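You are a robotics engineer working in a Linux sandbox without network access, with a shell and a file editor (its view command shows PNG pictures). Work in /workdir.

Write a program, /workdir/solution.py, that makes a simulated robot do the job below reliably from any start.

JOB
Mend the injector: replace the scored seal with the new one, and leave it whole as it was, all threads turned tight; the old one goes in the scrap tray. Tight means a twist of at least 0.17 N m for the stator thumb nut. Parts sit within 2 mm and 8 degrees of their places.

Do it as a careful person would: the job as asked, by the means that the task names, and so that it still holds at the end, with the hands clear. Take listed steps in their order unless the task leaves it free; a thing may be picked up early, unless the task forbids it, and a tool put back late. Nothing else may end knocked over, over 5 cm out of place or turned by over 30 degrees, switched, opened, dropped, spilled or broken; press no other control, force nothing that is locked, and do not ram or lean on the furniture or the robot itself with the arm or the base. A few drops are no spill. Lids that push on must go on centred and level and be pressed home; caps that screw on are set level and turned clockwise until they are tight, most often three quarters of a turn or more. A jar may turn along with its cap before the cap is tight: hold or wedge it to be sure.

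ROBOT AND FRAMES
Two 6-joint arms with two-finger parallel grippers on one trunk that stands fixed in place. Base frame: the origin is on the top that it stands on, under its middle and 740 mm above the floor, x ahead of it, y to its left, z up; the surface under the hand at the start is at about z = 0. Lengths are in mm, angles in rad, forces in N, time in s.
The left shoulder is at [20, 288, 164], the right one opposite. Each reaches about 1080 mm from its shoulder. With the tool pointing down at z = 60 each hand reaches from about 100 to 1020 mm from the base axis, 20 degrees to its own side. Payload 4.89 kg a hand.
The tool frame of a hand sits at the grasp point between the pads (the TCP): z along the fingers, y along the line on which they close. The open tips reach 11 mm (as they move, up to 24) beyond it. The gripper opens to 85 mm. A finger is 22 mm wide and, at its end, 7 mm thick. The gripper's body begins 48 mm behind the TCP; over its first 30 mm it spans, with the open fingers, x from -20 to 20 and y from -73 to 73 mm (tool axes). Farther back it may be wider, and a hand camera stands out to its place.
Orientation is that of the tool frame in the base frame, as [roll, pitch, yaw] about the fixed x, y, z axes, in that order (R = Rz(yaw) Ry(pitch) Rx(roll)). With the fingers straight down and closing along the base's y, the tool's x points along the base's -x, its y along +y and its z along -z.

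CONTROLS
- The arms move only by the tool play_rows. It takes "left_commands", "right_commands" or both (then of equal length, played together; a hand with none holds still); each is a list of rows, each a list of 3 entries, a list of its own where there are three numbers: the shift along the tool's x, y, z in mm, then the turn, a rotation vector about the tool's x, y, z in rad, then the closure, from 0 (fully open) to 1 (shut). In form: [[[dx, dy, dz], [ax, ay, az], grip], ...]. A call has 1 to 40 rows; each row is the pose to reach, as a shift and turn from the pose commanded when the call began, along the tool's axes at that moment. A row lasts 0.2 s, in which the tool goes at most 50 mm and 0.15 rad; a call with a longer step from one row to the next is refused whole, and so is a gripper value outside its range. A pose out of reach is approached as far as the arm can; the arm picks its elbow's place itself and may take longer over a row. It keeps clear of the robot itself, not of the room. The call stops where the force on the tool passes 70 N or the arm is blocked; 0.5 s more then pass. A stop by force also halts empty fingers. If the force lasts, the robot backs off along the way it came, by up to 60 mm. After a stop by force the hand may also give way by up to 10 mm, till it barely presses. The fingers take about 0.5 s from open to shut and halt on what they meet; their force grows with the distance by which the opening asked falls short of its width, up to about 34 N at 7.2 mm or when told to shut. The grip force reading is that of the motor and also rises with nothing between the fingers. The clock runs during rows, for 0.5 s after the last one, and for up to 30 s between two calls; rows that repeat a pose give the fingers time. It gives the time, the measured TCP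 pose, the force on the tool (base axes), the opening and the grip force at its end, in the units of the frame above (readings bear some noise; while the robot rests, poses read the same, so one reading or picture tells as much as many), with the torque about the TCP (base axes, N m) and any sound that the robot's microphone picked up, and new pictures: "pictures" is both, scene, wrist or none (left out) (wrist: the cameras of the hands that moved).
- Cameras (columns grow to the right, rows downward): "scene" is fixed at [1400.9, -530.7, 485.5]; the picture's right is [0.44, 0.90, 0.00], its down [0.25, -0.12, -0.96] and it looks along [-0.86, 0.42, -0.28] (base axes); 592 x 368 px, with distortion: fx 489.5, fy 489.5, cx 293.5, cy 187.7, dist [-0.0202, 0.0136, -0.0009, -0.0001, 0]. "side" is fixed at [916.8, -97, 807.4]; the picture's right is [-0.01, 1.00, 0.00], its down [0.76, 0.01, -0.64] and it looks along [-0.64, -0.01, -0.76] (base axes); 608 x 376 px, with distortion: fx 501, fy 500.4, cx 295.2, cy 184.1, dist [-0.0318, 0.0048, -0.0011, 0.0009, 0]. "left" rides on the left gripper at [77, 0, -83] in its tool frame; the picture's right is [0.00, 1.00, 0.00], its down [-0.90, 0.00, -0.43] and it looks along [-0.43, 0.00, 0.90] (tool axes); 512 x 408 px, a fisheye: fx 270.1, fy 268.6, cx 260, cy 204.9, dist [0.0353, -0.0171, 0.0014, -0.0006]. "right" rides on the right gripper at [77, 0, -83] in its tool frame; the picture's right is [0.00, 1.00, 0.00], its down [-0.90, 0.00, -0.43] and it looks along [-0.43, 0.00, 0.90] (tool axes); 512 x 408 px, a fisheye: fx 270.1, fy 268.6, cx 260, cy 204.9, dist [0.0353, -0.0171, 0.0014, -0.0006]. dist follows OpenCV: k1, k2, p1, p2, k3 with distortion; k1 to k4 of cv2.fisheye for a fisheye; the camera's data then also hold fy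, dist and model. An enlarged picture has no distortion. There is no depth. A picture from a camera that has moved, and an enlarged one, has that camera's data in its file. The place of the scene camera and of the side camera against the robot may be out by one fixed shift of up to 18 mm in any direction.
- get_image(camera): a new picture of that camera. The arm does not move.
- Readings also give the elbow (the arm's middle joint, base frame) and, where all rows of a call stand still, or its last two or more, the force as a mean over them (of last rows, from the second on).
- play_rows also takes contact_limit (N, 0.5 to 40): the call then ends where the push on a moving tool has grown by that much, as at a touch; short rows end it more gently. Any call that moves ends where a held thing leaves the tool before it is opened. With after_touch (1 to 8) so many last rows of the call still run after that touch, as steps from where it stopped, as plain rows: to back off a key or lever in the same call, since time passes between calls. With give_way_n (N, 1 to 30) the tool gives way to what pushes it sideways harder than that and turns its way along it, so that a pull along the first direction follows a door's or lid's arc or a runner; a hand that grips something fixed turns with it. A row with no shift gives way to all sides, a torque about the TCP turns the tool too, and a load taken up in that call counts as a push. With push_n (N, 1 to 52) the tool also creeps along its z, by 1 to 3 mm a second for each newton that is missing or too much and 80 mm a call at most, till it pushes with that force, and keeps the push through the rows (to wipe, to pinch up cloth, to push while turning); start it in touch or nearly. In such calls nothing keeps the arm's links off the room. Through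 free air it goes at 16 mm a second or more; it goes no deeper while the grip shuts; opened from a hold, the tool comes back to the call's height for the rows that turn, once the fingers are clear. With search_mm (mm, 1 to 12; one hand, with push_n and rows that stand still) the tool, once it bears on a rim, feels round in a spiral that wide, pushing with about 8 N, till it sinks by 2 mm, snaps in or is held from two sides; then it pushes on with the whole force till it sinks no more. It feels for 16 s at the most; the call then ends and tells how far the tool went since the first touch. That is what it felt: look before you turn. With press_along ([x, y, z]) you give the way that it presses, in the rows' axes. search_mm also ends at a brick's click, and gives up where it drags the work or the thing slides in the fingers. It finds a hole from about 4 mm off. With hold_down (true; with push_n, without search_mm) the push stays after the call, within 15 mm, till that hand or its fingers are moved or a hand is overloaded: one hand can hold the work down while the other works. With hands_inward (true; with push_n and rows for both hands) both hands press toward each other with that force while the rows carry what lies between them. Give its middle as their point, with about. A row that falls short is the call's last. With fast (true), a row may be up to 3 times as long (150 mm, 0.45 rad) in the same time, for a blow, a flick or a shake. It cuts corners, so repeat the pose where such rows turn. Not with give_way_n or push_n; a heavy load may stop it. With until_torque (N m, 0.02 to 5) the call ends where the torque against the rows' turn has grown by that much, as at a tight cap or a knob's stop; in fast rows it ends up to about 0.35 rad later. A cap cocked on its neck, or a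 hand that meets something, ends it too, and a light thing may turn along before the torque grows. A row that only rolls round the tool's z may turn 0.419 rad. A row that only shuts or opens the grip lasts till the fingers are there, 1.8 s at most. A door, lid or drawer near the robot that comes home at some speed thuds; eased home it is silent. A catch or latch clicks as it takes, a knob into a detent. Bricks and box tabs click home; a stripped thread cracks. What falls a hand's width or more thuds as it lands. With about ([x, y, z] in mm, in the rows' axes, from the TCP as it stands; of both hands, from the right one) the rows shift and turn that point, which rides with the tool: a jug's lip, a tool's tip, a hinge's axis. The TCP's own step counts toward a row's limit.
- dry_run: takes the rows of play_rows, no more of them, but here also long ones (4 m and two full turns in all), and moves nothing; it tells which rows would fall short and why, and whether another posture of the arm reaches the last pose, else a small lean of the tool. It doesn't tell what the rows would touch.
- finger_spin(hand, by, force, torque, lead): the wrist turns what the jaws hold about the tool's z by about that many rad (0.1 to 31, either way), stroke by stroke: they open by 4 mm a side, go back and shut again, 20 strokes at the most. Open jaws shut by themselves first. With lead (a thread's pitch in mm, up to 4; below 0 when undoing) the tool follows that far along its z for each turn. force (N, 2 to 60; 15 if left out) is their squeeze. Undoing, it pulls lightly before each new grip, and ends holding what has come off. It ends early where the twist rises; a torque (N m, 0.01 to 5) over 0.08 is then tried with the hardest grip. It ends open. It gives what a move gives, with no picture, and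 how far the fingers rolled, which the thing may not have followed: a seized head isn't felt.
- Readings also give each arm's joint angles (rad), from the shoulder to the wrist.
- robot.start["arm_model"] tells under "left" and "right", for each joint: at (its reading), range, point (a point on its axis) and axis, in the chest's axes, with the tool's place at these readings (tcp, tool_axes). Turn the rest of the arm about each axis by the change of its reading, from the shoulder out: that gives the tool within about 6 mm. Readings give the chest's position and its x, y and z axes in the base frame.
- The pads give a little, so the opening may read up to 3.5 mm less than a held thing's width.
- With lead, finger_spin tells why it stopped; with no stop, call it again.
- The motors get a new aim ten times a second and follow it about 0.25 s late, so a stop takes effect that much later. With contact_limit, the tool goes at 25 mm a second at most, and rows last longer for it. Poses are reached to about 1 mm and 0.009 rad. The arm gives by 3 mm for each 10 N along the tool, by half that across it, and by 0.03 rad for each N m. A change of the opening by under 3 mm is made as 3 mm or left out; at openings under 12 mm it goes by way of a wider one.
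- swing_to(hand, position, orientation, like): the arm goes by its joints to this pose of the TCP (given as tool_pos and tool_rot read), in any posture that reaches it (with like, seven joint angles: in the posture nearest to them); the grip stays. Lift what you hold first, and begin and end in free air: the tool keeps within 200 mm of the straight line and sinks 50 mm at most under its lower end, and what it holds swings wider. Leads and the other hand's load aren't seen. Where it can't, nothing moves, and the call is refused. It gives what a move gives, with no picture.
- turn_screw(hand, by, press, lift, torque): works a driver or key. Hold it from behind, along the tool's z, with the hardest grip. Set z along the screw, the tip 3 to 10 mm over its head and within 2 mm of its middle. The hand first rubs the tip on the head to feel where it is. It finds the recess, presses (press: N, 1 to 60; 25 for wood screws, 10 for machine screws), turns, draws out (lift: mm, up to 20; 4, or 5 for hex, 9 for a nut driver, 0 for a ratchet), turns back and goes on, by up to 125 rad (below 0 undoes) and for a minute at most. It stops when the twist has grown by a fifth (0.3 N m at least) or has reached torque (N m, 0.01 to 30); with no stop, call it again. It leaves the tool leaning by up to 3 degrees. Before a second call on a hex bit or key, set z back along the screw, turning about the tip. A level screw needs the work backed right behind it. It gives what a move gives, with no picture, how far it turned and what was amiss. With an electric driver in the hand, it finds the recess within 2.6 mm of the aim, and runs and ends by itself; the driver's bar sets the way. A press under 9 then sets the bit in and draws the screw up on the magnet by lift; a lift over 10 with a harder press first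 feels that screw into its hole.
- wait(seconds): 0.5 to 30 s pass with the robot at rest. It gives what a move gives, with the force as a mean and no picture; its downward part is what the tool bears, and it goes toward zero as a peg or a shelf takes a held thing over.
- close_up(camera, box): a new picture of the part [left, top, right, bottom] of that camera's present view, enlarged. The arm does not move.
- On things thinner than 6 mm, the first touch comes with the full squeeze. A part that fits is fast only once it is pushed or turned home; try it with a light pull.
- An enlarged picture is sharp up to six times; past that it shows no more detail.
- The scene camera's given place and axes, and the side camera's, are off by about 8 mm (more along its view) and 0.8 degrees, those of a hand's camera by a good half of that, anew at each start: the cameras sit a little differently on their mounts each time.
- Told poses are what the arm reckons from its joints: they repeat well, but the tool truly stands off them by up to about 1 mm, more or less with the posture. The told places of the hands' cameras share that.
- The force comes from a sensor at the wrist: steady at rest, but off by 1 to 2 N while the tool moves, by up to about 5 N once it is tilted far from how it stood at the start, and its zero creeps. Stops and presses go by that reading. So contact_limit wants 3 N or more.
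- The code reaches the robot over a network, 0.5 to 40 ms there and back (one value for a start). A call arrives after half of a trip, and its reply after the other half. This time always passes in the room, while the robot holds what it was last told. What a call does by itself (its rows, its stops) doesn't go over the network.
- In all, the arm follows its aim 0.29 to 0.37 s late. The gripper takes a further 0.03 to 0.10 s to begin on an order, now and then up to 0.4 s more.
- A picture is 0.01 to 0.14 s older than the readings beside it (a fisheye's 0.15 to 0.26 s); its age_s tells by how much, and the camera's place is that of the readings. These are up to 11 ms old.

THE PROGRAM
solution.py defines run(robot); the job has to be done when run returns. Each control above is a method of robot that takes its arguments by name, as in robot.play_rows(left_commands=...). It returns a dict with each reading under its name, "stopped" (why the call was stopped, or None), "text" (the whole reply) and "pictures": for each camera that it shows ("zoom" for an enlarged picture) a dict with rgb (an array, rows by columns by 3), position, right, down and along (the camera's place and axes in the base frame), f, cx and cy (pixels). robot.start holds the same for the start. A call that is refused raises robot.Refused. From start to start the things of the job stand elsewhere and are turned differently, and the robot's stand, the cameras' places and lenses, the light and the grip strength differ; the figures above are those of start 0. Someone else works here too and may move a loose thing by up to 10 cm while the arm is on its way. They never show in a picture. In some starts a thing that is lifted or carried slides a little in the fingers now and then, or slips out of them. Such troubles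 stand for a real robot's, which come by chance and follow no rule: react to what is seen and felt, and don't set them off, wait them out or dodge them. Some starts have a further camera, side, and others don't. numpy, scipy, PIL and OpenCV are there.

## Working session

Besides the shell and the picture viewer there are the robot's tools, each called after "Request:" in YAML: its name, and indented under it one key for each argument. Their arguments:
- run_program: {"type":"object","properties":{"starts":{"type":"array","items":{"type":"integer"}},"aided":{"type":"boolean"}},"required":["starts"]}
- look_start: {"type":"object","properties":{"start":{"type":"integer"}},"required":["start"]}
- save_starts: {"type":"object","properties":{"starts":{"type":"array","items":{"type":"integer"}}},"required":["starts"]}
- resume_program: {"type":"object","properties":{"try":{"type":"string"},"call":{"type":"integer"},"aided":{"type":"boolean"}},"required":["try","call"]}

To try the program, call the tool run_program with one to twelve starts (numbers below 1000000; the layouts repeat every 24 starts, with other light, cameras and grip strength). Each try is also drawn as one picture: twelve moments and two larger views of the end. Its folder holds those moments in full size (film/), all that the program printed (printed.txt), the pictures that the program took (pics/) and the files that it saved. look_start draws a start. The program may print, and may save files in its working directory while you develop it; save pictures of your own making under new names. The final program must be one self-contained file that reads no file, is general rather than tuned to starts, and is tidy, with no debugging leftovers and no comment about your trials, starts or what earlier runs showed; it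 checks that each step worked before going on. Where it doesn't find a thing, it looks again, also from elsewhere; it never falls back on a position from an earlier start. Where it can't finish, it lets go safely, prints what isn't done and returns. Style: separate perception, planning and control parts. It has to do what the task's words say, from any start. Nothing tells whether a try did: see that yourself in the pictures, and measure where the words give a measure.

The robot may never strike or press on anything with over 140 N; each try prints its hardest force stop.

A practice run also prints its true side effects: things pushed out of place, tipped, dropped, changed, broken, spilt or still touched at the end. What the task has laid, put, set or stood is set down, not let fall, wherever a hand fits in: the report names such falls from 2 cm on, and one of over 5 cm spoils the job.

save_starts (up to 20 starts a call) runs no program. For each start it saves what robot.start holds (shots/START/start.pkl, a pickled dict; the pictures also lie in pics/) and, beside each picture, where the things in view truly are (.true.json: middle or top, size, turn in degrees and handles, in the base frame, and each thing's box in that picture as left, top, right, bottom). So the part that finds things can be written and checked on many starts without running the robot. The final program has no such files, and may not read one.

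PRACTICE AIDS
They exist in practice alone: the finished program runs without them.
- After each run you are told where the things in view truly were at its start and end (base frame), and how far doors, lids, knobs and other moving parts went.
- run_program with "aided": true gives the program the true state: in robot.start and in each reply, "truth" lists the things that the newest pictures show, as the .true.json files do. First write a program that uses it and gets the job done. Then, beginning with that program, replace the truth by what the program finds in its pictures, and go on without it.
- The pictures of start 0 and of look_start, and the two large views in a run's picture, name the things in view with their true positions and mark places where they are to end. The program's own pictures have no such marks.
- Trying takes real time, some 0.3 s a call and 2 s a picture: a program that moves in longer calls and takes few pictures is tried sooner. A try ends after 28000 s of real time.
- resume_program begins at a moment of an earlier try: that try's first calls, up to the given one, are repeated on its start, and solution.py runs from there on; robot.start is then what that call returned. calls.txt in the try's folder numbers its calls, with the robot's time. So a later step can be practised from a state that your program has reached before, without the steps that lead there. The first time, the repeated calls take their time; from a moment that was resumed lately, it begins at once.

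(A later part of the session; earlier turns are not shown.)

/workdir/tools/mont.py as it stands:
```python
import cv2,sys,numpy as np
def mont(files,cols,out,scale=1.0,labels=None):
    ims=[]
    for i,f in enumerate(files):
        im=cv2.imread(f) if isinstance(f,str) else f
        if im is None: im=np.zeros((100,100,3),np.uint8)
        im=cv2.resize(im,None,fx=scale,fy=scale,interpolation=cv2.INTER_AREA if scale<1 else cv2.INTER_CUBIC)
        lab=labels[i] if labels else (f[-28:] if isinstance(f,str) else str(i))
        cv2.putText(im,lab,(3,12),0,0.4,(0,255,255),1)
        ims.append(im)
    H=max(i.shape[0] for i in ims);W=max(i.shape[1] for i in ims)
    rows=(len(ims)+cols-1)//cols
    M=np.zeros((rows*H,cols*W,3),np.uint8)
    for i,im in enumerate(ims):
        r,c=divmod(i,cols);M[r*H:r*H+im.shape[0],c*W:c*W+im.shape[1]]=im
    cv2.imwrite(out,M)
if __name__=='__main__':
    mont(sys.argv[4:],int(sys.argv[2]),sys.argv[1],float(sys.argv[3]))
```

```bash
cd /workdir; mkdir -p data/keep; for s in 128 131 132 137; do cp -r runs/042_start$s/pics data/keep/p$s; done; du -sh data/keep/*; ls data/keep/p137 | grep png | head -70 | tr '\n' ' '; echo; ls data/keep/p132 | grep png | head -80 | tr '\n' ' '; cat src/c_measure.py
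```

```text
22M	data/keep/p128
20M	data/keep/p131
69M	data/keep/p132
61M	data/keep/p137
000_left.png 000_right.png 000_scene.png 000_side.png 006_left.png 007_right.png 013_zoom.png 018_zoom.png 026_zoom.png 031_zoom.png 034_zoom.png 038_zoom.png 072_zoom.png 080_zoom.png 110_zoom.png 118_zoom.png 145_zoom.png 152_zoom.png 169_zoom.png 172_zoom.png 176_zoom.png 181_zoom.png 185_left.png 189_zoom.png 194_zoom.png 198_zoom.png 202_left.png 207_left.png 210_left.png 214_left.png 218_zoom.png 222_zoom.png 226_zoom.png 230_left.png 233_left.png 237_left.png 243_left.png 247_left.png 251_left.png 256_left.png 261_left.png 264_left.png 269_left.png 273_left.png 278_left.png 283_left.png 288_zoom.png 291_zoom.png 296_zoom.png 300_zoom.png 304_left.png 308_zoom.png 313_zoom.png 317_zoom.png 320_left.png 325_left.png 329_left.png 333_left.png 336_zoom.png 340_zoom.png 344_zoom.png 348_left.png 351_left.png 355_left.png 360_left.png 364_left.png 369_left.png 374_left.png 378_left.png 381_left.png 
000_left.png 000_right.png 000_scene.png 000_side.png 006_left.png 007_right.png 014_zoom.png 018_zoom.png 022_zoom.png 027_zoom.png 030_zoom.png 034_zoom.png 066_zoom.png 074_zoom.png 1004_right.png 102_zoom.png 110_zoom.png 137_zoom.png 144_zoom.png 156_zoom.png 164_zoom.png 175_right.png 178_zoom.png 185_right.png 188_zoom.png 198_zoom.png 202_zoom.png 231_zoom.png 234_zoom.png 249_zoom.png 252_zoom.png 256_zoom.png 261_zoom.png 265_right.png 269_right.png 275_right.png 279_right.png 283_right.png 289_right.png 293_right.png 296_right.png 299_right.png 302_zoom.png 308_zoom.png 311_zoom.png 315_right.png 319_right.png 325_right.png 329_right.png 335_zoom.png 338_zoom.png 343_zoom.png 348_right.png 354_right.png 358_right.png 362_right.png 367_right.png 372_zoom.png 375_zoom.png 380_zoom.png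 384_zoom.png 388_right.png 392_right.png 398_right.png 402_right.png 406_right.png 411_right.png 415_right.png 418_zoom.png 424_zoom.png 427_zoom.png 432_right.png 435_right.png 439_right.png 443_right.png 448_right.png 452_right.png 456_right.png 462_right.png 466_right.png # ---- Outlines: terms of (plane, points, normals); the plane's value rises along the normal.
# A *fix* is a place, then the height of the outline's origin and its tilts about x and y.

def arcs(plane, centres, radius, z=0.0, angles=np.arange(32) * TURN / 32, outward=1):
    points = np.vstack([centre + radius * bearing(angles) for centre in np.atleast_2d(centres)])
    normals = np.resize(outward * bearing(angles), points.shape)
    return plane, at_height(points, z), at_height(normals, 0.0)


def sides(plane, half, z):
    normals = np.repeat(bearing(np.arange(4) * TURN / 4), 20, axis=0)
    return plane, border(half, 0, z, 20), at_height(normals, 0.0)


def spots(centres, radius, z=0.0):
    """The template of dark spots."""
    return [("bright", at_height(np.vstack([ring(c, r, 8) for c in centres]), z), weight)
            for r, weight in ((0.55 * radius, -1.0), (1.6 * radius, 1.0))]


CENTRE = np.zeros((1, 2))
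Marks = namedtuple("Marks", "template outline period")

BORE_MARKS = Marks(spots(CENTRE, BORE_RADIUS) + [("brass", circle(9, 0), 1.0)],
                   [arcs("bright", CENTRE, BORE_RADIUS, angles=np.arange(64) * TURN / 64)], 0.0)
PORT_MARKS = Marks(spots(PORTS, PORT_RADIUS), [arcs("bright", PORTS, PORT_RADIUS)], TURN / 6)
STATOR_MARKS = Marks(2 * PORT_MARKS.template + spots(STUDS, 3.4, FLANGE_HEIGHT - STATOR_HEIGHT),
                     PORT_MARKS.outline, THIRD)
GROOVE_MARKS = Marks(
    [("bright", at_height(radius * bearing(GROOVE_ANGLES), 0.0), weight) for radius, weight in
     ((GROOVE_CIRCLE, -2.0), (GROOVE_CIRCLE - 2, 1.0), (GROOVE_CIRCLE + 2, 1.0))]
    + [("tan", circle(13, 0), 1.0)],
    [arcs("bright", CENTRE, GROOVE_CIRCLE + way * GROOVE_WIDTH / 2, 0.0, GROOVE_ANGLES, way)
     for way in (-1, 1)]
    + [("bright", circle(GROOVE_CIRCLE + shift, 0, 3, way * GROOVE_SPAN / 2 - TURN / 4),
        way * circle(1, 0, 3, way * GROOVE_SPAN / 2)) for way in (-1, 1) for shift in (-.3, 0, .3)],
    THIRD)
BODY_MARKS = Marks(JIG_LOOK, [sides("warm", JIG_HALF, JIG_TOP),
                              arcs("light", CENTRE, FACE_RADIUS, BODY_TOP, outward=-1)], TURN / 2)
INJECTOR_MARKS = Marks(
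    spots(STUDS, BORE_RADIUS, NUT_TOP) + spots(PORTS, PORT_RADIUS, STATOR_TOP)
    + [("brass", np.vstack([at_height(ring(stud, 9, 8), NUT_TOP) for stud in STUDS]), 1.0)],
    [arcs("bright", STUDS, BORE_RADIUS, NUT_TOP), arcs("bright", PORTS, PORT_RADIUS, STATOR_TOP)],
    THIRD)
SCORE_MARKS = Marks(
    [("brown", circle(radius + shift, 0), weight) for radius in SCORE_CIRCLES
     for shift, weight in ((-1, 1.0), (0, -1.0), (1, 1.0))],
    [arcs("brown", CENTRE, radius + way * SCORE_WIDTH / 2, outward=way)
     for radius in SCORE_CIRCLES for way in (-1, 1)],
    0.0)


def frame_of(fix):
    """The origin and the axes of a fix."""
    tilt = Rotation.from_rotvec([fix[4], fix[5], 0.0]).as_matrix()
    return fix[[0, 1, 3]], tilt @ turned(fix[2])


def trace(picture, outline, fix, reach):
    """The rays (camera's axes) to the steepest edges near an outline, and which edges are clear."""
    origin, axes = frame_of(fix)
    steps = np.linspace(-reach, reach, 81)[:, None]
    seen, clear = [], []
    for plane, points, normals in outline:
        lines = (points[:, None] + steps * normals[:, None]) @ axes.T + origin
        values = picture.read(plane, lines)
        slopes = ndimage.gaussian_filter1d(values, 4, order=1, mode="nearest")
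        seen.append(lines[np.arange(len(lines)), slopes.argmax(axis=1)])
        clear.append((slopes.max(axis=1) > 0.0025) & (values[:, [0, -1]] != 0).all(axis=1))
    return (np.vstack(seen) - picture.position) @ picture.axes, np.concatenate(clear)


def misfit(picture, rays, outline, fix):
    """How far the traced edges lie from the outline, in mm."""
    origin, axes = frame_of(fix)
    points, normals = (np.vstack([term[i] for term in outline]) for i in (1, 2))
    eye, rays = (picture.position - origin) @ axes, rays @ picture.axes.T @ axes
    hits = eye + rays * ((points[:, 2] - eye[2]) / rays[:, 2])[:, None]
    return np.sum((hits - points) * normals, axis=1)


def measure(picture, marks, guess, height, reach, free=False, tolerance=0.2):
    """The fix of marks that lie within reach of a guess, and the share of their edges that fit.

    They are taken to be level and at the given height unless free.
    """
    template = [(plane, points + height * UP, weight) for plane, points, weight in marks.template]
    turns = np.arange(-0.5, 0.5, 0.1 / marks.period) * marks.period if marks.period else [0.0]
    step = min(reach / 12, 2.0 if marks.period else 0.6)
    _, place = best_place(picture, template, places_around(guess, reach, step, turns))
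    _, place = best_place(picture, template, places_around(place, 2 * step, step / 3, turns))
    if marks.period:
        place[2] = guess[2] + wrap(place[2] - guess[2], marks.period)
    fix = np.array([*place, height, 0.0, 0.0])
    scale = np.array([1, 1, 0.1 * bool(marks.period)] + [free * s for s in (3, 0.1, 0.1)])
    for width in tolerance * np.array([12, 8, 5, 4]):
        rays, clear = trace(picture, marks.outline, fix, width)

        def errors(change):
            gaps = misfit(picture, rays, marks.outline, fix + scale * change)
            return np.r_[gaps[clear], 0.02 * change]

        fix = fix + scale * least_squares(errors, np.zeros(6), loss="cauchy", f_scale=width / 8).x
    return fix, np.mean(clear & (np.abs(misfit(picture, rays, marks.outline, fix)) < tolerance))


def calibrate(sightings, marks, height):
    """The camera's mount and a thing's place, from (picture, free fix) pairs of the thing.

    Also gives how far the pictures then disagree, in mm.
    """
    traced = []
    for picture, fix in sightings:
        rays, clear = trace(picture, marks.outline, fix, 0.8)
        close = np.abs(misfit(picture, rays, marks.outline, fix)) < 0.2
        traced.append((picture, rays, clear & close))

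    def errors(unknowns):
        fix, terms = np.r_[unknowns[6:], height, 0.0, 0.0], [0.1 * unknowns[:6]]
        for picture, rays, keep in traced:
            picture.set_mount(unknowns[:6])
            terms.append(misfit(picture, rays, marks.outline, fix)[keep])
        return np.concatenate(terms)

    result = least_squares(errors, np.r_[np.zeros(6), sightings[-1][1][:3]])
    return result.x[:6], result.x[6:], result.fun.std()


# ---- Silhouettes, for parts that may lie anyhow

def across(axis):
    """Two unit vectors square to an axis, as rows."""
    return np.linalg.svd(axis[None])[2][1:]


def silhouette(picture, shape, centre, axis):
    """The mask of a shape: cylinders (radius, from, to) along an axis through a centre."""
    rim = ring((0.0, 0.0), 1.0, 20) @ across(axis)
    mask = np.zeros(picture.shot["rgb"].shape[:2], np.uint8)
    for radius, *ends in shape:
        pixels = picture.project(np.vstack([centre + end * axis + radius * rim for end in ends]))
        cv2.fillConvexPoly(mask, cv2.convexHull((8 * pixels).astype(np.int32)), 1, shift=3)
    return mask


def patches_of(picture, colour):
    """The mask of a colour, with its dull fringes and without specks, slits and holes."""
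    mask = picture.planes[colour]
    fringes = picture.planes["yellowish"] * (cv2.blur(mask, (31, 31)) > 0.05)
    mask = cv2.blur(np.maximum(mask, fringes), (5, 5)) > 0.5
    return ndimage.binary_fill_holes(ndimage.binary_closing(mask, iterations=5))


def find_blob(views, near, reach):
    """The point over a patch of the bench that lies best inside all masks, or None.

    views are pairs of a picture and a mask in it.
    """
    points = np.array([at_height(grid(near, reach, 3), z) for z in range(4, 140, 3)])
    inside = np.min([picture.read(cv2.blur(mask.astype(np.float32), (65, 65)), points)
                     for picture, mask in views], axis=0)
    return points.reshape(-1, 3)[inside.argmax()] if inside.max() > 0.15 else None


def fit_shape(views, shape, centre):
    """The centre and axis at which a shape best covers the masks, and the share of overlap."""
    size = max(np.hypot(radius, end) for radius, *ends in shape for end in ends)
    views = [(picture, (mask & picture.covered_by([centre], [size + 12])).astype(np.uint8))
             for picture, mask in views]

    def overlap(point):
        axis = point[3:] / np.linalg.norm(point[3:])
        masks = [(silhouette(picture, shape, point[:3], axis), mask) for picture, mask in views]
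        return np.mean([cv2.countNonZero(a & b) / (cv2.countNonZero(a | b) + 1) for a, b in masks])

    middle = np.average([sum(ends) / 2 for _, *ends in shape], weights=[r * r for r, *_ in shape])
    seeds = sorted((np.r_[centre - middle * axis, axis] for axis in DIRECTIONS), key=overlap)
    moves = np.vstack([np.eye(6), -np.eye(6)]) * [2, 2, 3, 0.25, 0.25, 0.25]
    fit, point = max((climb(overlap, seed, moves) for seed in seeds[-5:]), key=lambda peak: peak[0])
    return point[:3], point[3:] / np.linalg.norm(point[3:]), fit


# ---- Parts

class Kind:
    """A kind of part: cylinders (radius, top) one over the other, gripped by the uppermost.

    Its centre is the middle of that cylinder. In its usual grip the TCP is at the height hold
    over its foot, and off its axis by a shift that lets the fingers pass the studs.
    """

    def __init__(self, cylinders, hold, shift, colour, marks, look=None):
        self.cylinders, self.hold, self.shift = cylinders, hold, shift
        self.colour, self.marks = colour, marks
        radii, tops = zip(*cylinders)
        bottoms = (0.0, *tops[:-1])
        self.radius, self.height, self.width = max(radii), tops[-1], 2 * radii[-1]
        self.gape, self.centre = self.width + 10, (bottoms[-1] + tops[-1]) / 2
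        self.shape = [(radius, bottom - self.centre, top - self.centre)
                      for radius, bottom, top in zip(radii, bottoms, tops)]
        self.look = look or small_thing_look(colour, self.radius, 0.7 * self.height)
        # The centre's height when it rests upright, on its side and upside down.
        self.rests = (self.centre, self.radius, self.height - self.centre)


NUT = Kind([(STEM_RADIUS, STEM_HEIGHT), (NUT_RADIUS, NUT_HEIGHT)], 42.5, 0.0, "brass", BORE_MARKS)
STATOR = Kind([(BODY_RADIUS, FLANGE_HEIGHT), (BOSS_RADIUS, STATOR_HEIGHT)], 48.0, 2.5, "grey",
              STATOR_MARKS, STATOR_LOOK)
NEW_SEAL = Kind([(SEAL_RADIUS, SEAL_HEIGHT)], 24.4, 2.5, "tan", GROOVE_MARKS)
OLD_SEAL = Kind([(SEAL_RADIUS, SEAL_HEIGHT)], 24.4, 2.5, "brown", SCORE_MARKS)

# How a part lies that may be tipped; the axis points to its top.
Lie = namedtuple("Lie", "centre angle axis")


def lie_of(kind, fix):
    """The lie of a part whose top is at a fix."""
    top, axes = frame_of(fix)
    return Lie(top - kind.rests[2] * axes[:, 2], fix[2], axes[:, 2])


def at_rest(kind, lie):
    """The nearest way for a part to rest on the table, if it lies close to one."""
    tip = np.arccos(np.clip(lie.axis[2], -1, 1)) / (TURN / 4)
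    quarters, doubt = round(tip), 0.12 if kind is NUT else 0.3
    if abs(tip - quarters) > doubt or lie.centre[2] > kind.rests[quarters] + 3:
        return lie
    level = at_height(bearing(np.arctan2(lie.axis[1], lie.axis[0])), 0.0)
    return Lie(at_height(lie.centre, kind.rests[quarters]), lie.angle, (UP, level, -UP)[quarters])


def triangulate(pictures, marks, guess, height):
    """The fix of marks near a guess, from the pictures that show them; None if none does."""
    fixes, planes, gaps, point = [], [], [], at_height(guess, height)
    for picture in pictures:
        fix, fit = measure(picture, marks, guess, height, 8, free=True)
        if fit > 0.7:
            origin, _ = frame_of(fix)
            fixes.append(fix)
            planes.append(across(origin - picture.position))
            gaps.append(planes[-1] @ (origin - point))
    if not fixes:
        return None
    x, y, z = point + np.linalg.lstsq(np.vstack(planes), np.concatenate(gaps), rcond=0.05)[0]
    return np.r_[x, y, fixes[0][2], z, np.mean(fixes, axis=0)[4:]]


def stator_lie(pictures, near):
    """The stator's lie from the first picture that shows its ports near a place, or None."""
    for picture in pictures:
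        for top in np.linspace(STATOR_HEIGHT, STUD_TOP + STATOR_HEIGHT, 6):
            fix, fit = measure(picture, STATOR.marks, near, top, 44, free=True)
            if fit > 0.6:
                return lie_of(STATOR, fix)
    return None


def small_part_lie(pictures, near, kind, nuts, last_axis):
    """The lie of a nut or seal near a place, or None.

    nuts are the centres of other nuts, which it isn't to be mistaken for. A seal on its edge is
    taken to face as it last did, and either face of the old seal counts as its top.
    """
    views = []
    for picture in pictures:
        others = picture.covered_by(nuts, [NUT_RADIUS + 4] * len(nuts))
        views.append((picture, patches_of(picture, kind.colour) & ~others))
        blob = find_blob(views, near, 45)
        if blob is None:
            return None
    centre, axis, fit = fit_shape(views, kind.shape, blob)
    if fit < 0.7:
        return None
    if abs(axis[2]) < 0.8:
        axis = axis if kind is NUT or axis @ last_axis > 0 else -axis
        return at_rest(kind, Lie(centre, near[2], axis))
    axis *= np.sign(axis[2])
    if kind is OLD_SEAL:
        return at_rest(kind, Lie(centre, near[2], axis))
    x, y, top = centre + kind.rests[2] * axis
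    fix = triangulate([picture for picture, _ in views], kind.marks, np.r_[x, y, near[2]], top)
    if fix is None or abs(fix[3] - top) > 8:
        return at_rest(kind, Lie(centre, near[2], -axis))
    return lie_of(kind, fix)
```

```bash
cd /workdir && cat src/b_perception.py; cat data/keep/p137/$(ls data/keep/p137 | grep zoom.json | head -1)
```

```text
# ======================================================================================
# Perception
# ======================================================================================

WORK_CENTRE, WORK_HALF = (240.0, 0.0), 560.0
NEIGHBOURS = np.array([d for d in itertools.product((-1.0, 0.0, 1.0), repeat=3) if any(d)])
DIRECTIONS = NEIGHBOURS / np.linalg.norm(NEIGHBOURS, axis=1, keepdims=True)


class Picture:
    """A picture with its camera. Its colours are taken relative to the table's.

    mount corrects the camera's told place (3 shifts in mm, 3 turns in mrad, in its own axes);
    table is the table's colour in this camera, and is taken from the picture if left out.
    """

    def __init__(self, shot, mount=np.zeros(6), table=None):
        self.shot = shot
        self.set_mount(mount)
        rgb = cv2.GaussianBlur(shot["rgb"].astype(np.float32), (0, 0), 0.8)
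        log = np.log(rgb + 6)
        colour = np.dstack([log[..., 0] - log[..., 2], log[..., 0] - log[..., 1], log.mean(2)])
        self.table = self._table_colour(colour) if table is None else table
        warm, red, light = np.moveaxis(colour - self.table, -1, 0)
        hue = red / np.maximum(warm, 0.1)
        yellow = cv2.GaussianBlur(warm - 2 * red, (0, 0), 1.2)
        planes = {
            "bright": (rgb[..., 0] + 1) / 256,
            "light": log[..., 0],
            "relief": np.clip(25 * (log - cv2.GaussianBlur(log, (0, 0), 3))[..., 0], -1, 1),
            "warm": warm,
            "table": (np.abs(warm) < 0.085) & (np.abs(yellow) < 0.04) & (light > -0.75),
            "blue": (warm < -0.17) & (yellow < 0.05),
            "grey": (warm > 0.07) & (warm < 0.3) & (yellow < 0.025) & (light > -0.3),
            "cream": (warm > 0.13) & (warm < 0.42) & (yellow > 0.03) & (light > -0.6),
            "tan": (warm > 0.42) & (warm < 1.0) & (hue > 0.27) & (hue < 0.42),
            "yellowish": (warm > 0.3) & (yellow > 0.06),
            "brass": (warm > 0.8) & (hue < 0.3),
            "brown": (warm > 0.42) & (hue > 0.42) & (hue < 0.65),
            "red": (warm > 0.5) & (hue > 0.7)}
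        self.planes = {name: plane.astype(np.float32) for name, plane in planes.items()}

    def set_mount(self, mount):
        told = np.stack([self.shot[name] for name in ("right", "down", "along")], axis=1)
        self.position = self.shot["position"] + told @ mount[:3]
        self.axes = told @ Rotation.from_rotvec(mount[3:] / 1000).as_matrix()

    def _table_colour(self, colour):
        """The table is the bluest colour that covers much of the work area."""
        seen = self.read(colour, at_height(grid(WORK_CENTRE, 280, 8), 0.0)).reshape(-1, 3)
        seen = seen[seen[:, 2] > 4.0]
        levels = np.arange(-0.5, 0.2, 0.01)
        counts = np.array([np.sum(np.abs(seen[:, 0] - level) < 0.03) for level in levels])
        level = levels[np.argmax(counts > 0.3 * counts.max())]
        for _ in range(5):
            table = np.median(seen[np.abs(seen[:, 0] - level) < 0.05], axis=0)
            level = table[0]
        return table

    def project(self, points):
        """Pixel places (column, row) of points in space."""
        shot, local = self.shot, (np.asarray(points, float) - self.position) @ self.axes
        aside = np.hypot(local[..., 0], local[..., 1]) + 1e-9
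        if shot.get("model") == "fisheye":
            angle = np.arctan2(aside, local[..., 2])
            radius = angle * np.polyval([*shot["dist"][::-1], 1.0], np.minimum(angle, 1.3) ** 2)
        else:
            radius = aside / np.maximum(local[..., 2], 1.0)
        focal = np.array([shot["f"], shot.get("fy", shot["f"])])
        return local[..., :2] * (radius / aside)[..., None] * focal + [shot["cx"], shot["cy"]]

    def read(self, plane, points):
        """A plane's values where points in space appear; 0 outside the picture."""
        image = self.planes[plane] if isinstance(plane, str) else plane
        pixels = self.project(points).astype(np.float32)
        count = pixels.size // 2
        block = np.resize(pixels, (count // 1024 + 1, 1024, 2))
        values = cv2.remap(image, block, None, cv2.INTER_LINEAR).reshape((-1,) + image.shape[2:])
        return values[:count].reshape(pixels.shape[:-1] + image.shape[2:])

    def covered_by(self, centres, radii):
        """The mask of the pixels that some balls cover."""
        mask = np.zeros(self.shot["rgb"].shape[:2], np.uint8)
        for centre, radius in zip(centres, radii):
            if (centre - self.position) @ self.axes[:, 2] > radius:
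                outline = self.project(centre + radius * DIRECTIONS).astype(np.int32)
                cv2.fillConvexPoly(mask, cv2.convexHull(outline), 1)
        return mask > 0


# ---- Templates: terms of (plane, points in the thing's frame, weight); the first gives seeds.

def disc(radius, z, centre=(0.0, 0.0)):
    return at_height(np.vstack([ring(centre, radius, 8), ring(centre, radius / 2, 4)]), z)


def circle(radius, z, count=16, phase=0.0):
    return at_height(ring((0.0, 0.0), radius, count, phase), z)


def border(half, grow, z, count=6):
    """Points along the four sides of a rectangle that is grown by a margin."""
    x, y = np.add(half, grow)
    corners = [(x, -y), (x, y), (-x, y), (-x, -y), (x, -y)]
    sides = [np.linspace(a, b, 2 * count + 1)[1::2] for a, b in zip(corners, corners[1:])]
    return at_height(np.vstack(sides), z)


STUDS = ring((0.0, 0.0), STUD_CIRCLE, 3, TURN / 4)
PORTS = ring((0.0, 0.0), PORT_CIRCLE, 6)
GROOVE_ANGLES = (THIRD * np.arange(3)[:, None] - TURN / 4 + np.linspace(-0.45, 0.45, 9)).ravel()

JIG_LOOK = [("blue", border(JIG_HALF, -8, JIG_TOP), 0.8), ("grey", disc(30, BODY_TOP), 0.1),
            ("blue", border(JIG_HALF, 10, JIG_TOP), -0.8), ("table", border(JIG_HALF, 14, 0), 0.1)]
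INJECTOR_LOOK = [("brass", np.vstack([disc(8, NUT_TOP - 5, stud) for stud in STUDS]), 1.0),
                 ("brass", at_height(-STUDS, NUT_TOP), -0.3)] + JIG_LOOK
TRAY_LOOK = [("red", border(TRAY_HALF, -5, TRAY_TOP), 0.6), ("red", disc(30, TRAY_TOP), 0.4),
             ("red", border(TRAY_HALF, 5, TRAY_TOP), -0.3), ("red", border(TRAY_HALF, 3, 0), -0.3),
             ("red", border(TRAY_HALF, -8, 0), 0.3)]
STATOR_LOOK = [("relief", circle(BODY_RADIUS - 3, FLANGE_HEIGHT, 24), 0.28),
               ("relief", circle(BODY_RADIUS + 3, FLANGE_HEIGHT, 24), -0.28),
               ("relief", circle(PORT_CIRCLE, STATOR_HEIGHT, 24), -0.12),
               ("relief", circle(2, STATOR_HEIGHT, 4), 0.12)]


def small_thing_look(plane, radius, z):
    """A patch of one colour on the table."""
    return [(plane, disc(0.7 * radius, z), 0.6), (plane, circle(radius + 14, z), -0.4),
            ("table", circle(radius + 18, z), 0.4)]


def score(picture, template, places):
    """How well a template fits at each place."""
    cos, sin = np.cos(places[:, 2:]), np.sin(places[:, 2:])
    total = 0.0
    for plane, points, weight in template:
        x, y, z = points.T
        xy = np.stack([places[:, :1] + cos * x - sin * y, places[:, 1:2] + sin * x + cos * y], -1)
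        total = total + weight * picture.read(plane, at_height(xy, z)).mean(axis=1)
    return total


def places_around(place, reach, step, turns=(0.0,)):
    points = grid(place, reach, step).reshape(-1, 2)
    return np.vstack([at_height(points, place[2] + turn) for turn in turns])


def best_place(picture, template, places):
    scores = score(picture, template, places)
    return scores.max(), places[scores.argmax()]


def find_all(picture, template, period=0.0):
    """Where in the work area a template fits, as (score, place), best first.

    period is the turn after which the template repeats itself; 0 for a round one.
    """
    plane, points, _ = template[0]
    size = np.linalg.norm(points[:, :2], axis=1).max()
    area = grid(WORK_CENTRE, WORK_HALF, 4)
    if plane == "relief":   # a thing without a colour of its own has to be tried everywhere
        hints = score(picture, template, at_height(area, 0).reshape(-1, 3)).reshape(area.shape[:2])
    else:
        hints = picture.read(plane, at_height(area, points[0, 2]))
        hints = ndimage.gaussian_filter(hints, size / 5)
    peaks = (hints == ndimage.maximum_filter(hints, 9)) & (hints > 0.08)
    turns = np.arange(0, period, 0.2) if period else [0.0]
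    nudges = np.linspace(-0.12, 0.12, 7) if period else [0.0]
    found = []
    for seed in area[peaks][np.argsort(-hints[peaks])][:30]:
        places = places_around([*seed, 0.0], 0.6 * size, size / 6, turns)
        _, place = best_place(picture, template, places)
        places = places_around(place, max(size / 6, 6), 1.5, nudges)
        scores = score(picture, template, places)
        found.append((scores.max(), places[scores > scores.max() - 0.02].mean(axis=0)))
    return sorted(found, key=lambda hit: -hit[0])


def climb(merit, point, moves):
    """A peak of a function, as (value, point), by moves that get smaller and smaller."""
    best = merit(point)
    for scale in (1, 1 / 2, 1 / 4, 1 / 8):
        for _ in range(10):
            values = [merit(point + scale * move) for move in moves]
            if max(values) <= best:
                break
            best, point = max(values), point + scale * moves[np.argmax(values)]
    return best, point


def find_leaflet(views, injector):
    """The place of the leaflet that stands facing the injector, or None.

    views are pairs of a picture and the mask of the robot in it.
    """
    (x, y), (ridge, top) = LEAFLET_HALF, LEAFLET_RIDGE
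    panel = np.array([(-x, -y, 0), (x, -y, 0), (x, ridge, top), (-x, ridge, top)])
    foot = np.array([(-x, -y, 0), (x, -y, 0), (x, y, 0), (-x, y, 0)])
    faces = [np.vstack(np.linspace(face, np.roll(face, -1, 0), 6, endpoint=False, axis=1))
             for face in (panel, foot)]
    votes = []
    for picture, robot in views:
        planes = picture.planes
        vote = planes["cream"] - 1.5 * planes["table"] - 0.3 * planes["grey"]
        votes.append((picture, np.where(robot, np.float32(0), vote)))

    def overlap(place):
        total = 0.0
        for picture, vote in votes:
            mask = np.zeros(vote.shape, np.uint8)
            for face in faces:
                cv2.fillPoly(mask, [picture.project(placed(face, place)).astype(np.int32)], 1)
            total += cv2.mean(vote, mask)[0] * cv2.countNonZero(mask)
        return total

    sheet = np.vstack(np.linspace(np.linspace(panel[0], panel[1], 17)[1::2],
                                  np.linspace(panel[3], panel[2], 17)[1::2], 9)[1::2])
    places = places_around([*WORK_CENTRE, 0.0], WORK_HALF, 40, np.arange(0, TURN, TURN / 24))
    away = places[:, :2] - injector[:2]
    places = places[np.abs(wrap(np.arctan2(-away[:, 0], away[:, 1]) - places[:, 2])) < 1.2]
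    scores = sum(score(picture, [(vote, sheet, 1.0)], places) for picture, vote in votes)
    results = []
    for _ in range(8):
        seed = places[scores.argmax()]
        results.append(climb(overlap, seed, NEIGHBOURS * [24, 24, 24 / x]))
        near = np.linalg.norm(places[:, :2] - seed[:2], axis=1) < 90
        scores[near & (np.abs(wrap(places[:, 2] - seed[2])) < 0.6)] = -np.inf
    pixels, place = max(results, key=lambda result: result[0])
    return place if pixels > 1500 else None


def seal_in_tray(picture, tray):
    """Whether the old seal is seen on the tray's floor."""
    floor = [(x, y, TRAY_FLOOR + SEAL_HEIGHT) for x in range(-56, 57) for y in range(-40, 41)]
    return picture.read("brown", placed(floor, tray)).sum() > SEAL_RADIUS * SEAL_HEIGHT / 2


def bare_table(pictures, points):
    """Which points of the table's plane are seen to be bare table."""
    return np.max([p.read("table", at_height(points, 0.0)) for p in pictures], axis=0) > 0.5


{"position": [279.7, -153.1, 342.3], "right": [-0.2739, -0.9617, 0.0004], "down": [-0.8665, 0.2469, 0.4338], "along": [-0.4173, 0.1186, -0.901], "f": 533.7, "cx": 262.9, "cy": 483.8, "age_s": 0.163}
```

```bash
cd /workdir && cd data/keep/p137 && python3 /workdir/tools/mont.py /tmp/m1.png 5 0.55 169_zoom.png 172_zoom.png 176_zoom.png 181_zoom.png 185_left.png 189_zoom.png 194_zoom.png 198_zoom.png 202_left.png 207_left.png 210_left.png 214_left.png 218_zoom.png 222_zoom.png 226_zoom.png; cd ../p132 && python3 /workdir/tools/mont.py /tmp/m2.png 5 0.55 231_zoom.png 234_zoom.png 249_zoom.png 252_zoom.png 256_zoom.png 261_zoom.png 265_right.png 269_right.png 275_right.png 279_right.png 283_right.png 299_right.png 302_zoom.png 308_zoom.png 311_zoom.png; cat 265_right.json
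```

```text
{"position": [149.8, 15.5, 423.2], "right": [-0.8721, 0.4894, 0.0018], "down": [0.4416, 0.7854, 0.4338], "along": [0.2109, 0.3791, -0.901], "f": 270.1, "cx": 260.0, "cy": 204.9, "fy": 268.6, "dist": [0.0353, -0.0171, 0.0014, -0.0006], "model": "fisheye", "age_s": 0.216}
```

View /tmp/m1.png

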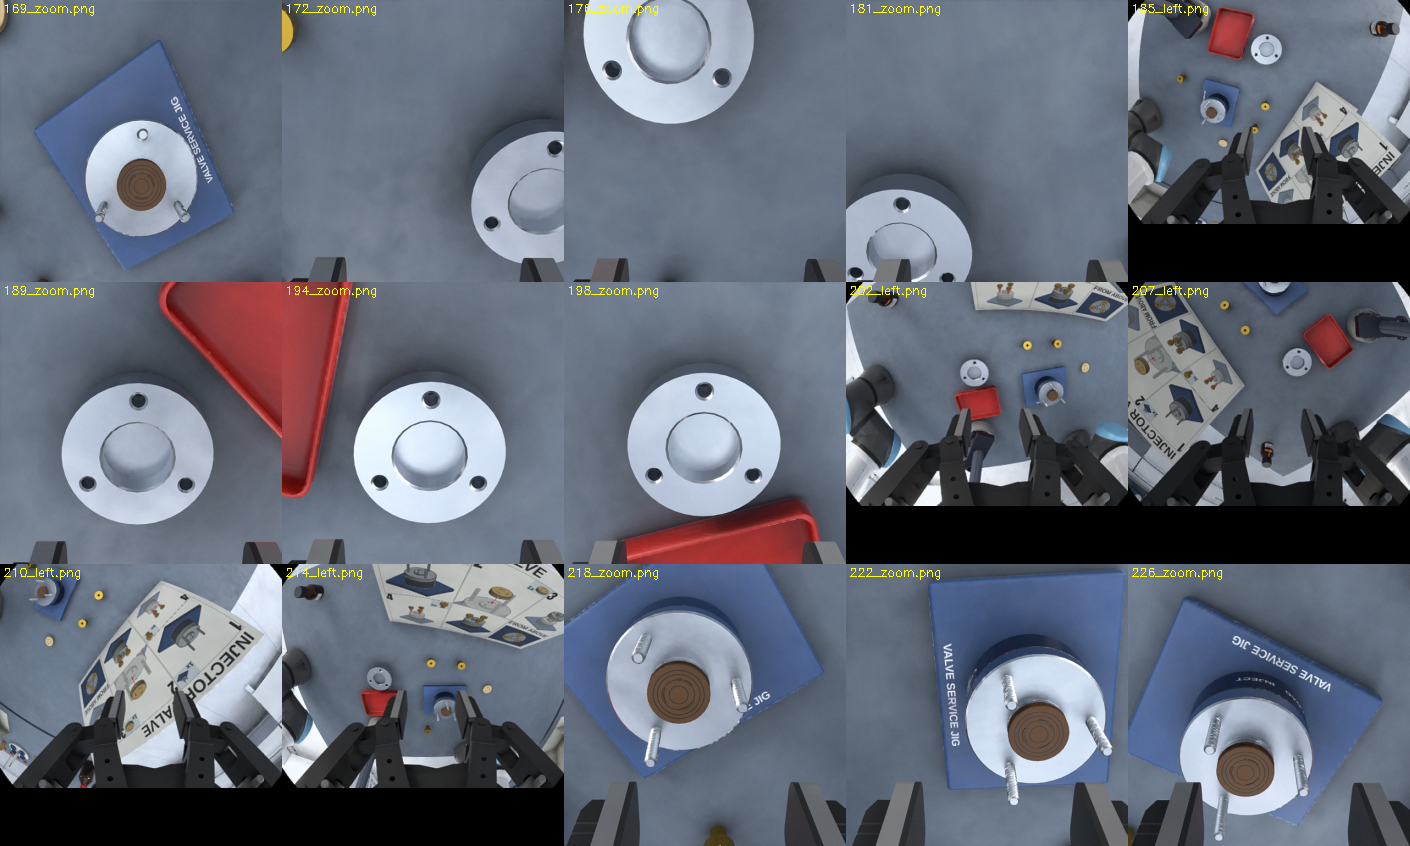

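View /tmp/m2.png

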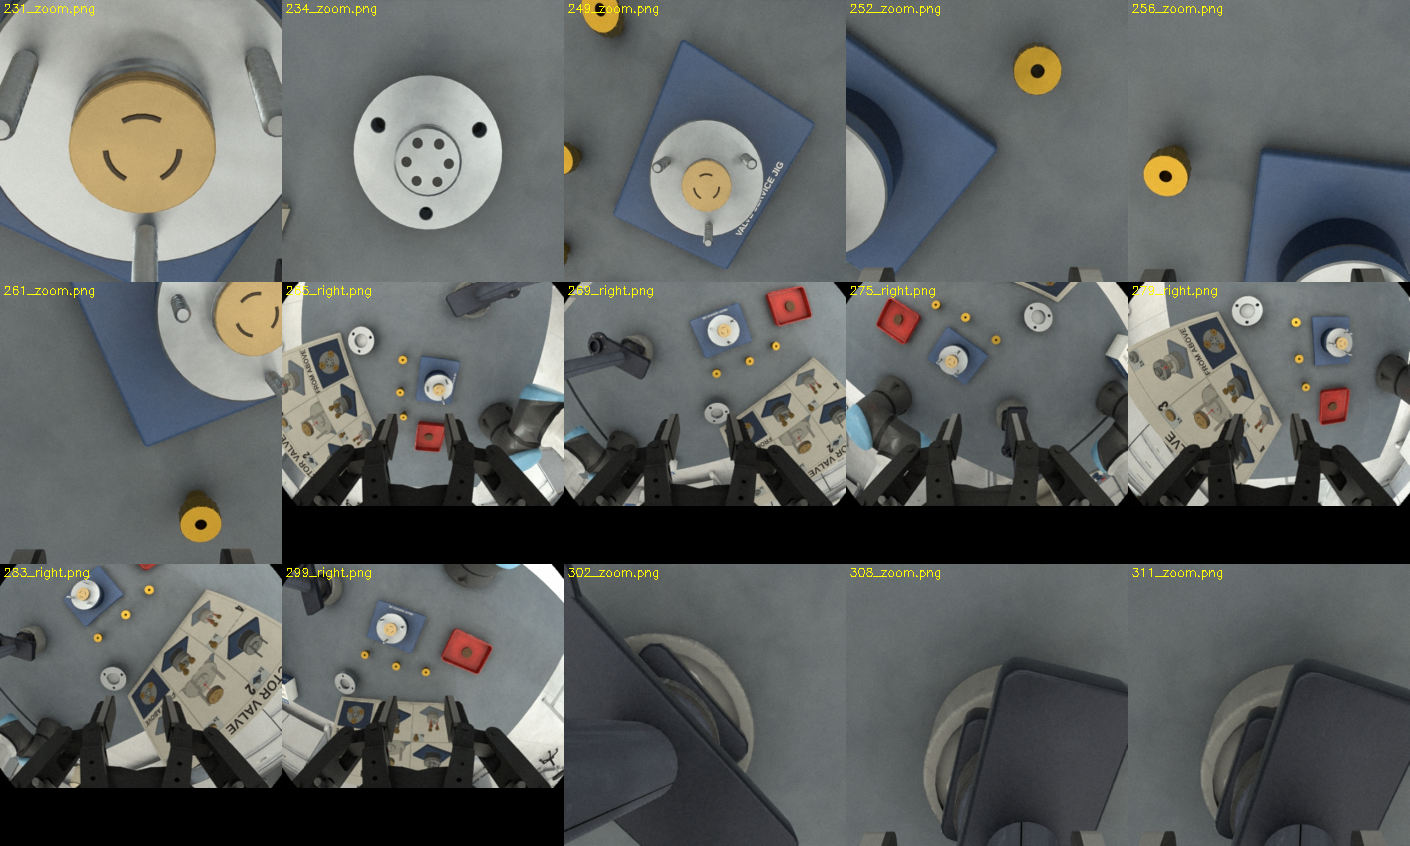

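```bash
cd /workdir; cd data/keep/p131; ls | grep png | tr '\n' ' '; echo; ls ../p128 | grep png | tr '\n' ' '; echo; sed -n 148,175p /workdir/runs/042_start131/calls.txt | tr '\n' ';'; echo; sed -n 232,250p /workdir/runs/042_start132/calls.txt | tr '\n' ';'; echo; sed -n 140,170p /workdir/runs/042_start137/calls.txt | tr '\n' ';'
```

```text
000_left.png 000_right.png 000_scene.png 000_side.png 006_left.png 007_right.png 013_zoom.png 018_zoom.png 022_zoom.png 027_zoom.png 030_zoom.png 034_zoom.png 066_zoom.png 074_zoom.png 104_zoom.png 112_zoom.png 139_zoom.png 146_zoom.png 157_zoom.png 165_zoom.png 173_zoom.png 186_right.png 189_zoom.png 196_right.png 199_zoom.png 209_zoom.png 213_zoom.png 242_zoom.png 245_zoom.png 259_zoom.png 262_zoom.png 266_zoom.png 271_zoom.png 275_right.png 278_zoom.png 281_zoom.png 286_zoom.png 290_zoom.png 293_zoom.png 298_zoom.png 301_zoom.png 304_zoom.png 309_zoom.png 312_zoom.png 315_zoom.png 321_zoom.png 324_zoom.png 327_zoom.png 332_zoom.png 335_zoom.png 338_zoom.png 343_zoom.png 346_zoom.png 349_zoom.png 
000_left.png 000_right.png 000_scene.png 000_side.png 007_left.png 008_right.png 015_zoom.png 019_zoom.png 023_zoom.png 028_zoom.png 031_zoom.png 035_zoom.png 069_zoom.png 077_zoom.png 107_zoom.png 115_zoom.png 142_zoom.png 149_zoom.png 160_zoom.png 168_zoom.png 178_left.png 182_zoom.png 189_left.png 192_zoom.png 204_zoom.png 207_zoom.png 211_left.png 215_zoom.png 219_zoom.png 222_zoom.png 226_zoom.png 236_zoom.png 240_zoom.png 270_zoom.png 273_zoom.png 282_zoom.png 286_zoom.png 295_zoom.png 298_zoom.png 309_zoom.png 314_zoom.png 347_zoom.png 351_zoom.png 360_zoom.png 364_zoom.png 397_zoom.png 400_zoom.png 415_zoom.png 418_zoom.png 422_zoom.png 426_zoom.png 429_zoom.png 441_zoom.png 445_zoom.png 449_left.png 452_zoom.png 456_zoom.png 460_zoom.png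 463_zoom.png 467_zoom.png 470_zoom.png 476_zoom.png 479_zoom.png 482_zoom.png 487_zoom.png 491_zoom.png 494_zoom.png 497_zoom.png 502_zoom.png 506_zoom.png 509_zoom.png 512_zoom.png 517_zoom.png 522_zoom.png 525_zoom.png 528_zoom.png 537_zoom.png 541_zoom.png 544_zoom.png 547_zoom.png 556_zoom.png 560_zoom.png 563_zoom.png 566_zoom.png 
148 381.4 s play_rows;149 382.9 s play_rows;150 383.0 s dry_run;151 385.2 s play_rows;152 385.3 s get_image;153 385.4 s dry_run;154 387.8 s play_rows;155 387.9 s close_up;156 389.8 s play_rows;157 394.0 s play_rows;158 395.1 s play_rows;159 397.1 s play_rows;160 397.2 s dry_run;161 398.7 s play_rows;162 398.7 s get_image;163 398.8 s dry_run;164 401.9 s play_rows;165 401.9 s close_up;166 402.1 s dry_run;167 405.4 s play_rows;168 407.2 s play_rows;169 410.1 s play_rows;170 411.2 s play_rows;171 413.2 s play_rows;172 413.3 s dry_run;173 415.4 s play_rows;174 415.4 s close_up;175 415.6 s dry_run;
232 504.1 s dry_run;233 508.2 s play_rows;234 512.1 s play_rows;235 513.6 s play_rows;236 513.6 s get_image;237 514.2 s dry_run;238 518.3 s play_rows;239 520.0 s play_rows;240 520.0 s get_image;241 520.6 s dry_run;242 524.9 s play_rows;243 526.0 s play_rows;244 526.0 s get_image;245 526.6 s dry_run;246 530.7 s play_rows;247 534.6 s play_rows;248 536.1 s play_rows;249 536.1 s get_image;250 536.8 s dry_run;
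140 353.3 s close_up;141 357.9 s dry_run;142 362.2 s play_rows;143 363.4 s play_rows;144 363.4 s close_up;145 367.9 s dry_run;146 372.2 s play_rows;147 373.3 s play_rows;148 373.3 s close_up;149 377.8 s dry_run;150 382.1 s play_rows;151 383.2 s play_rows;152 383.2 s get_image;153 383.9 s dry_run;154 388.0 s play_rows;155 389.1 s play_rows;156 389.1 s close_up;157 393.8 s dry_run;158 398.1 s play_rows;159 399.2 s play_rows;160 399.2 s close_up;161 403.8 s dry_run;162 408.1 s play_rows;163 409.2 s play_rows;164 409.2 s close_up;165 413.5 s dry_run;166 415.6 s play_rows;167 415.6 s get_image;168 416.2 s dry_run;169 420.6 s play_rows;170 424.7 s play_rows;
```

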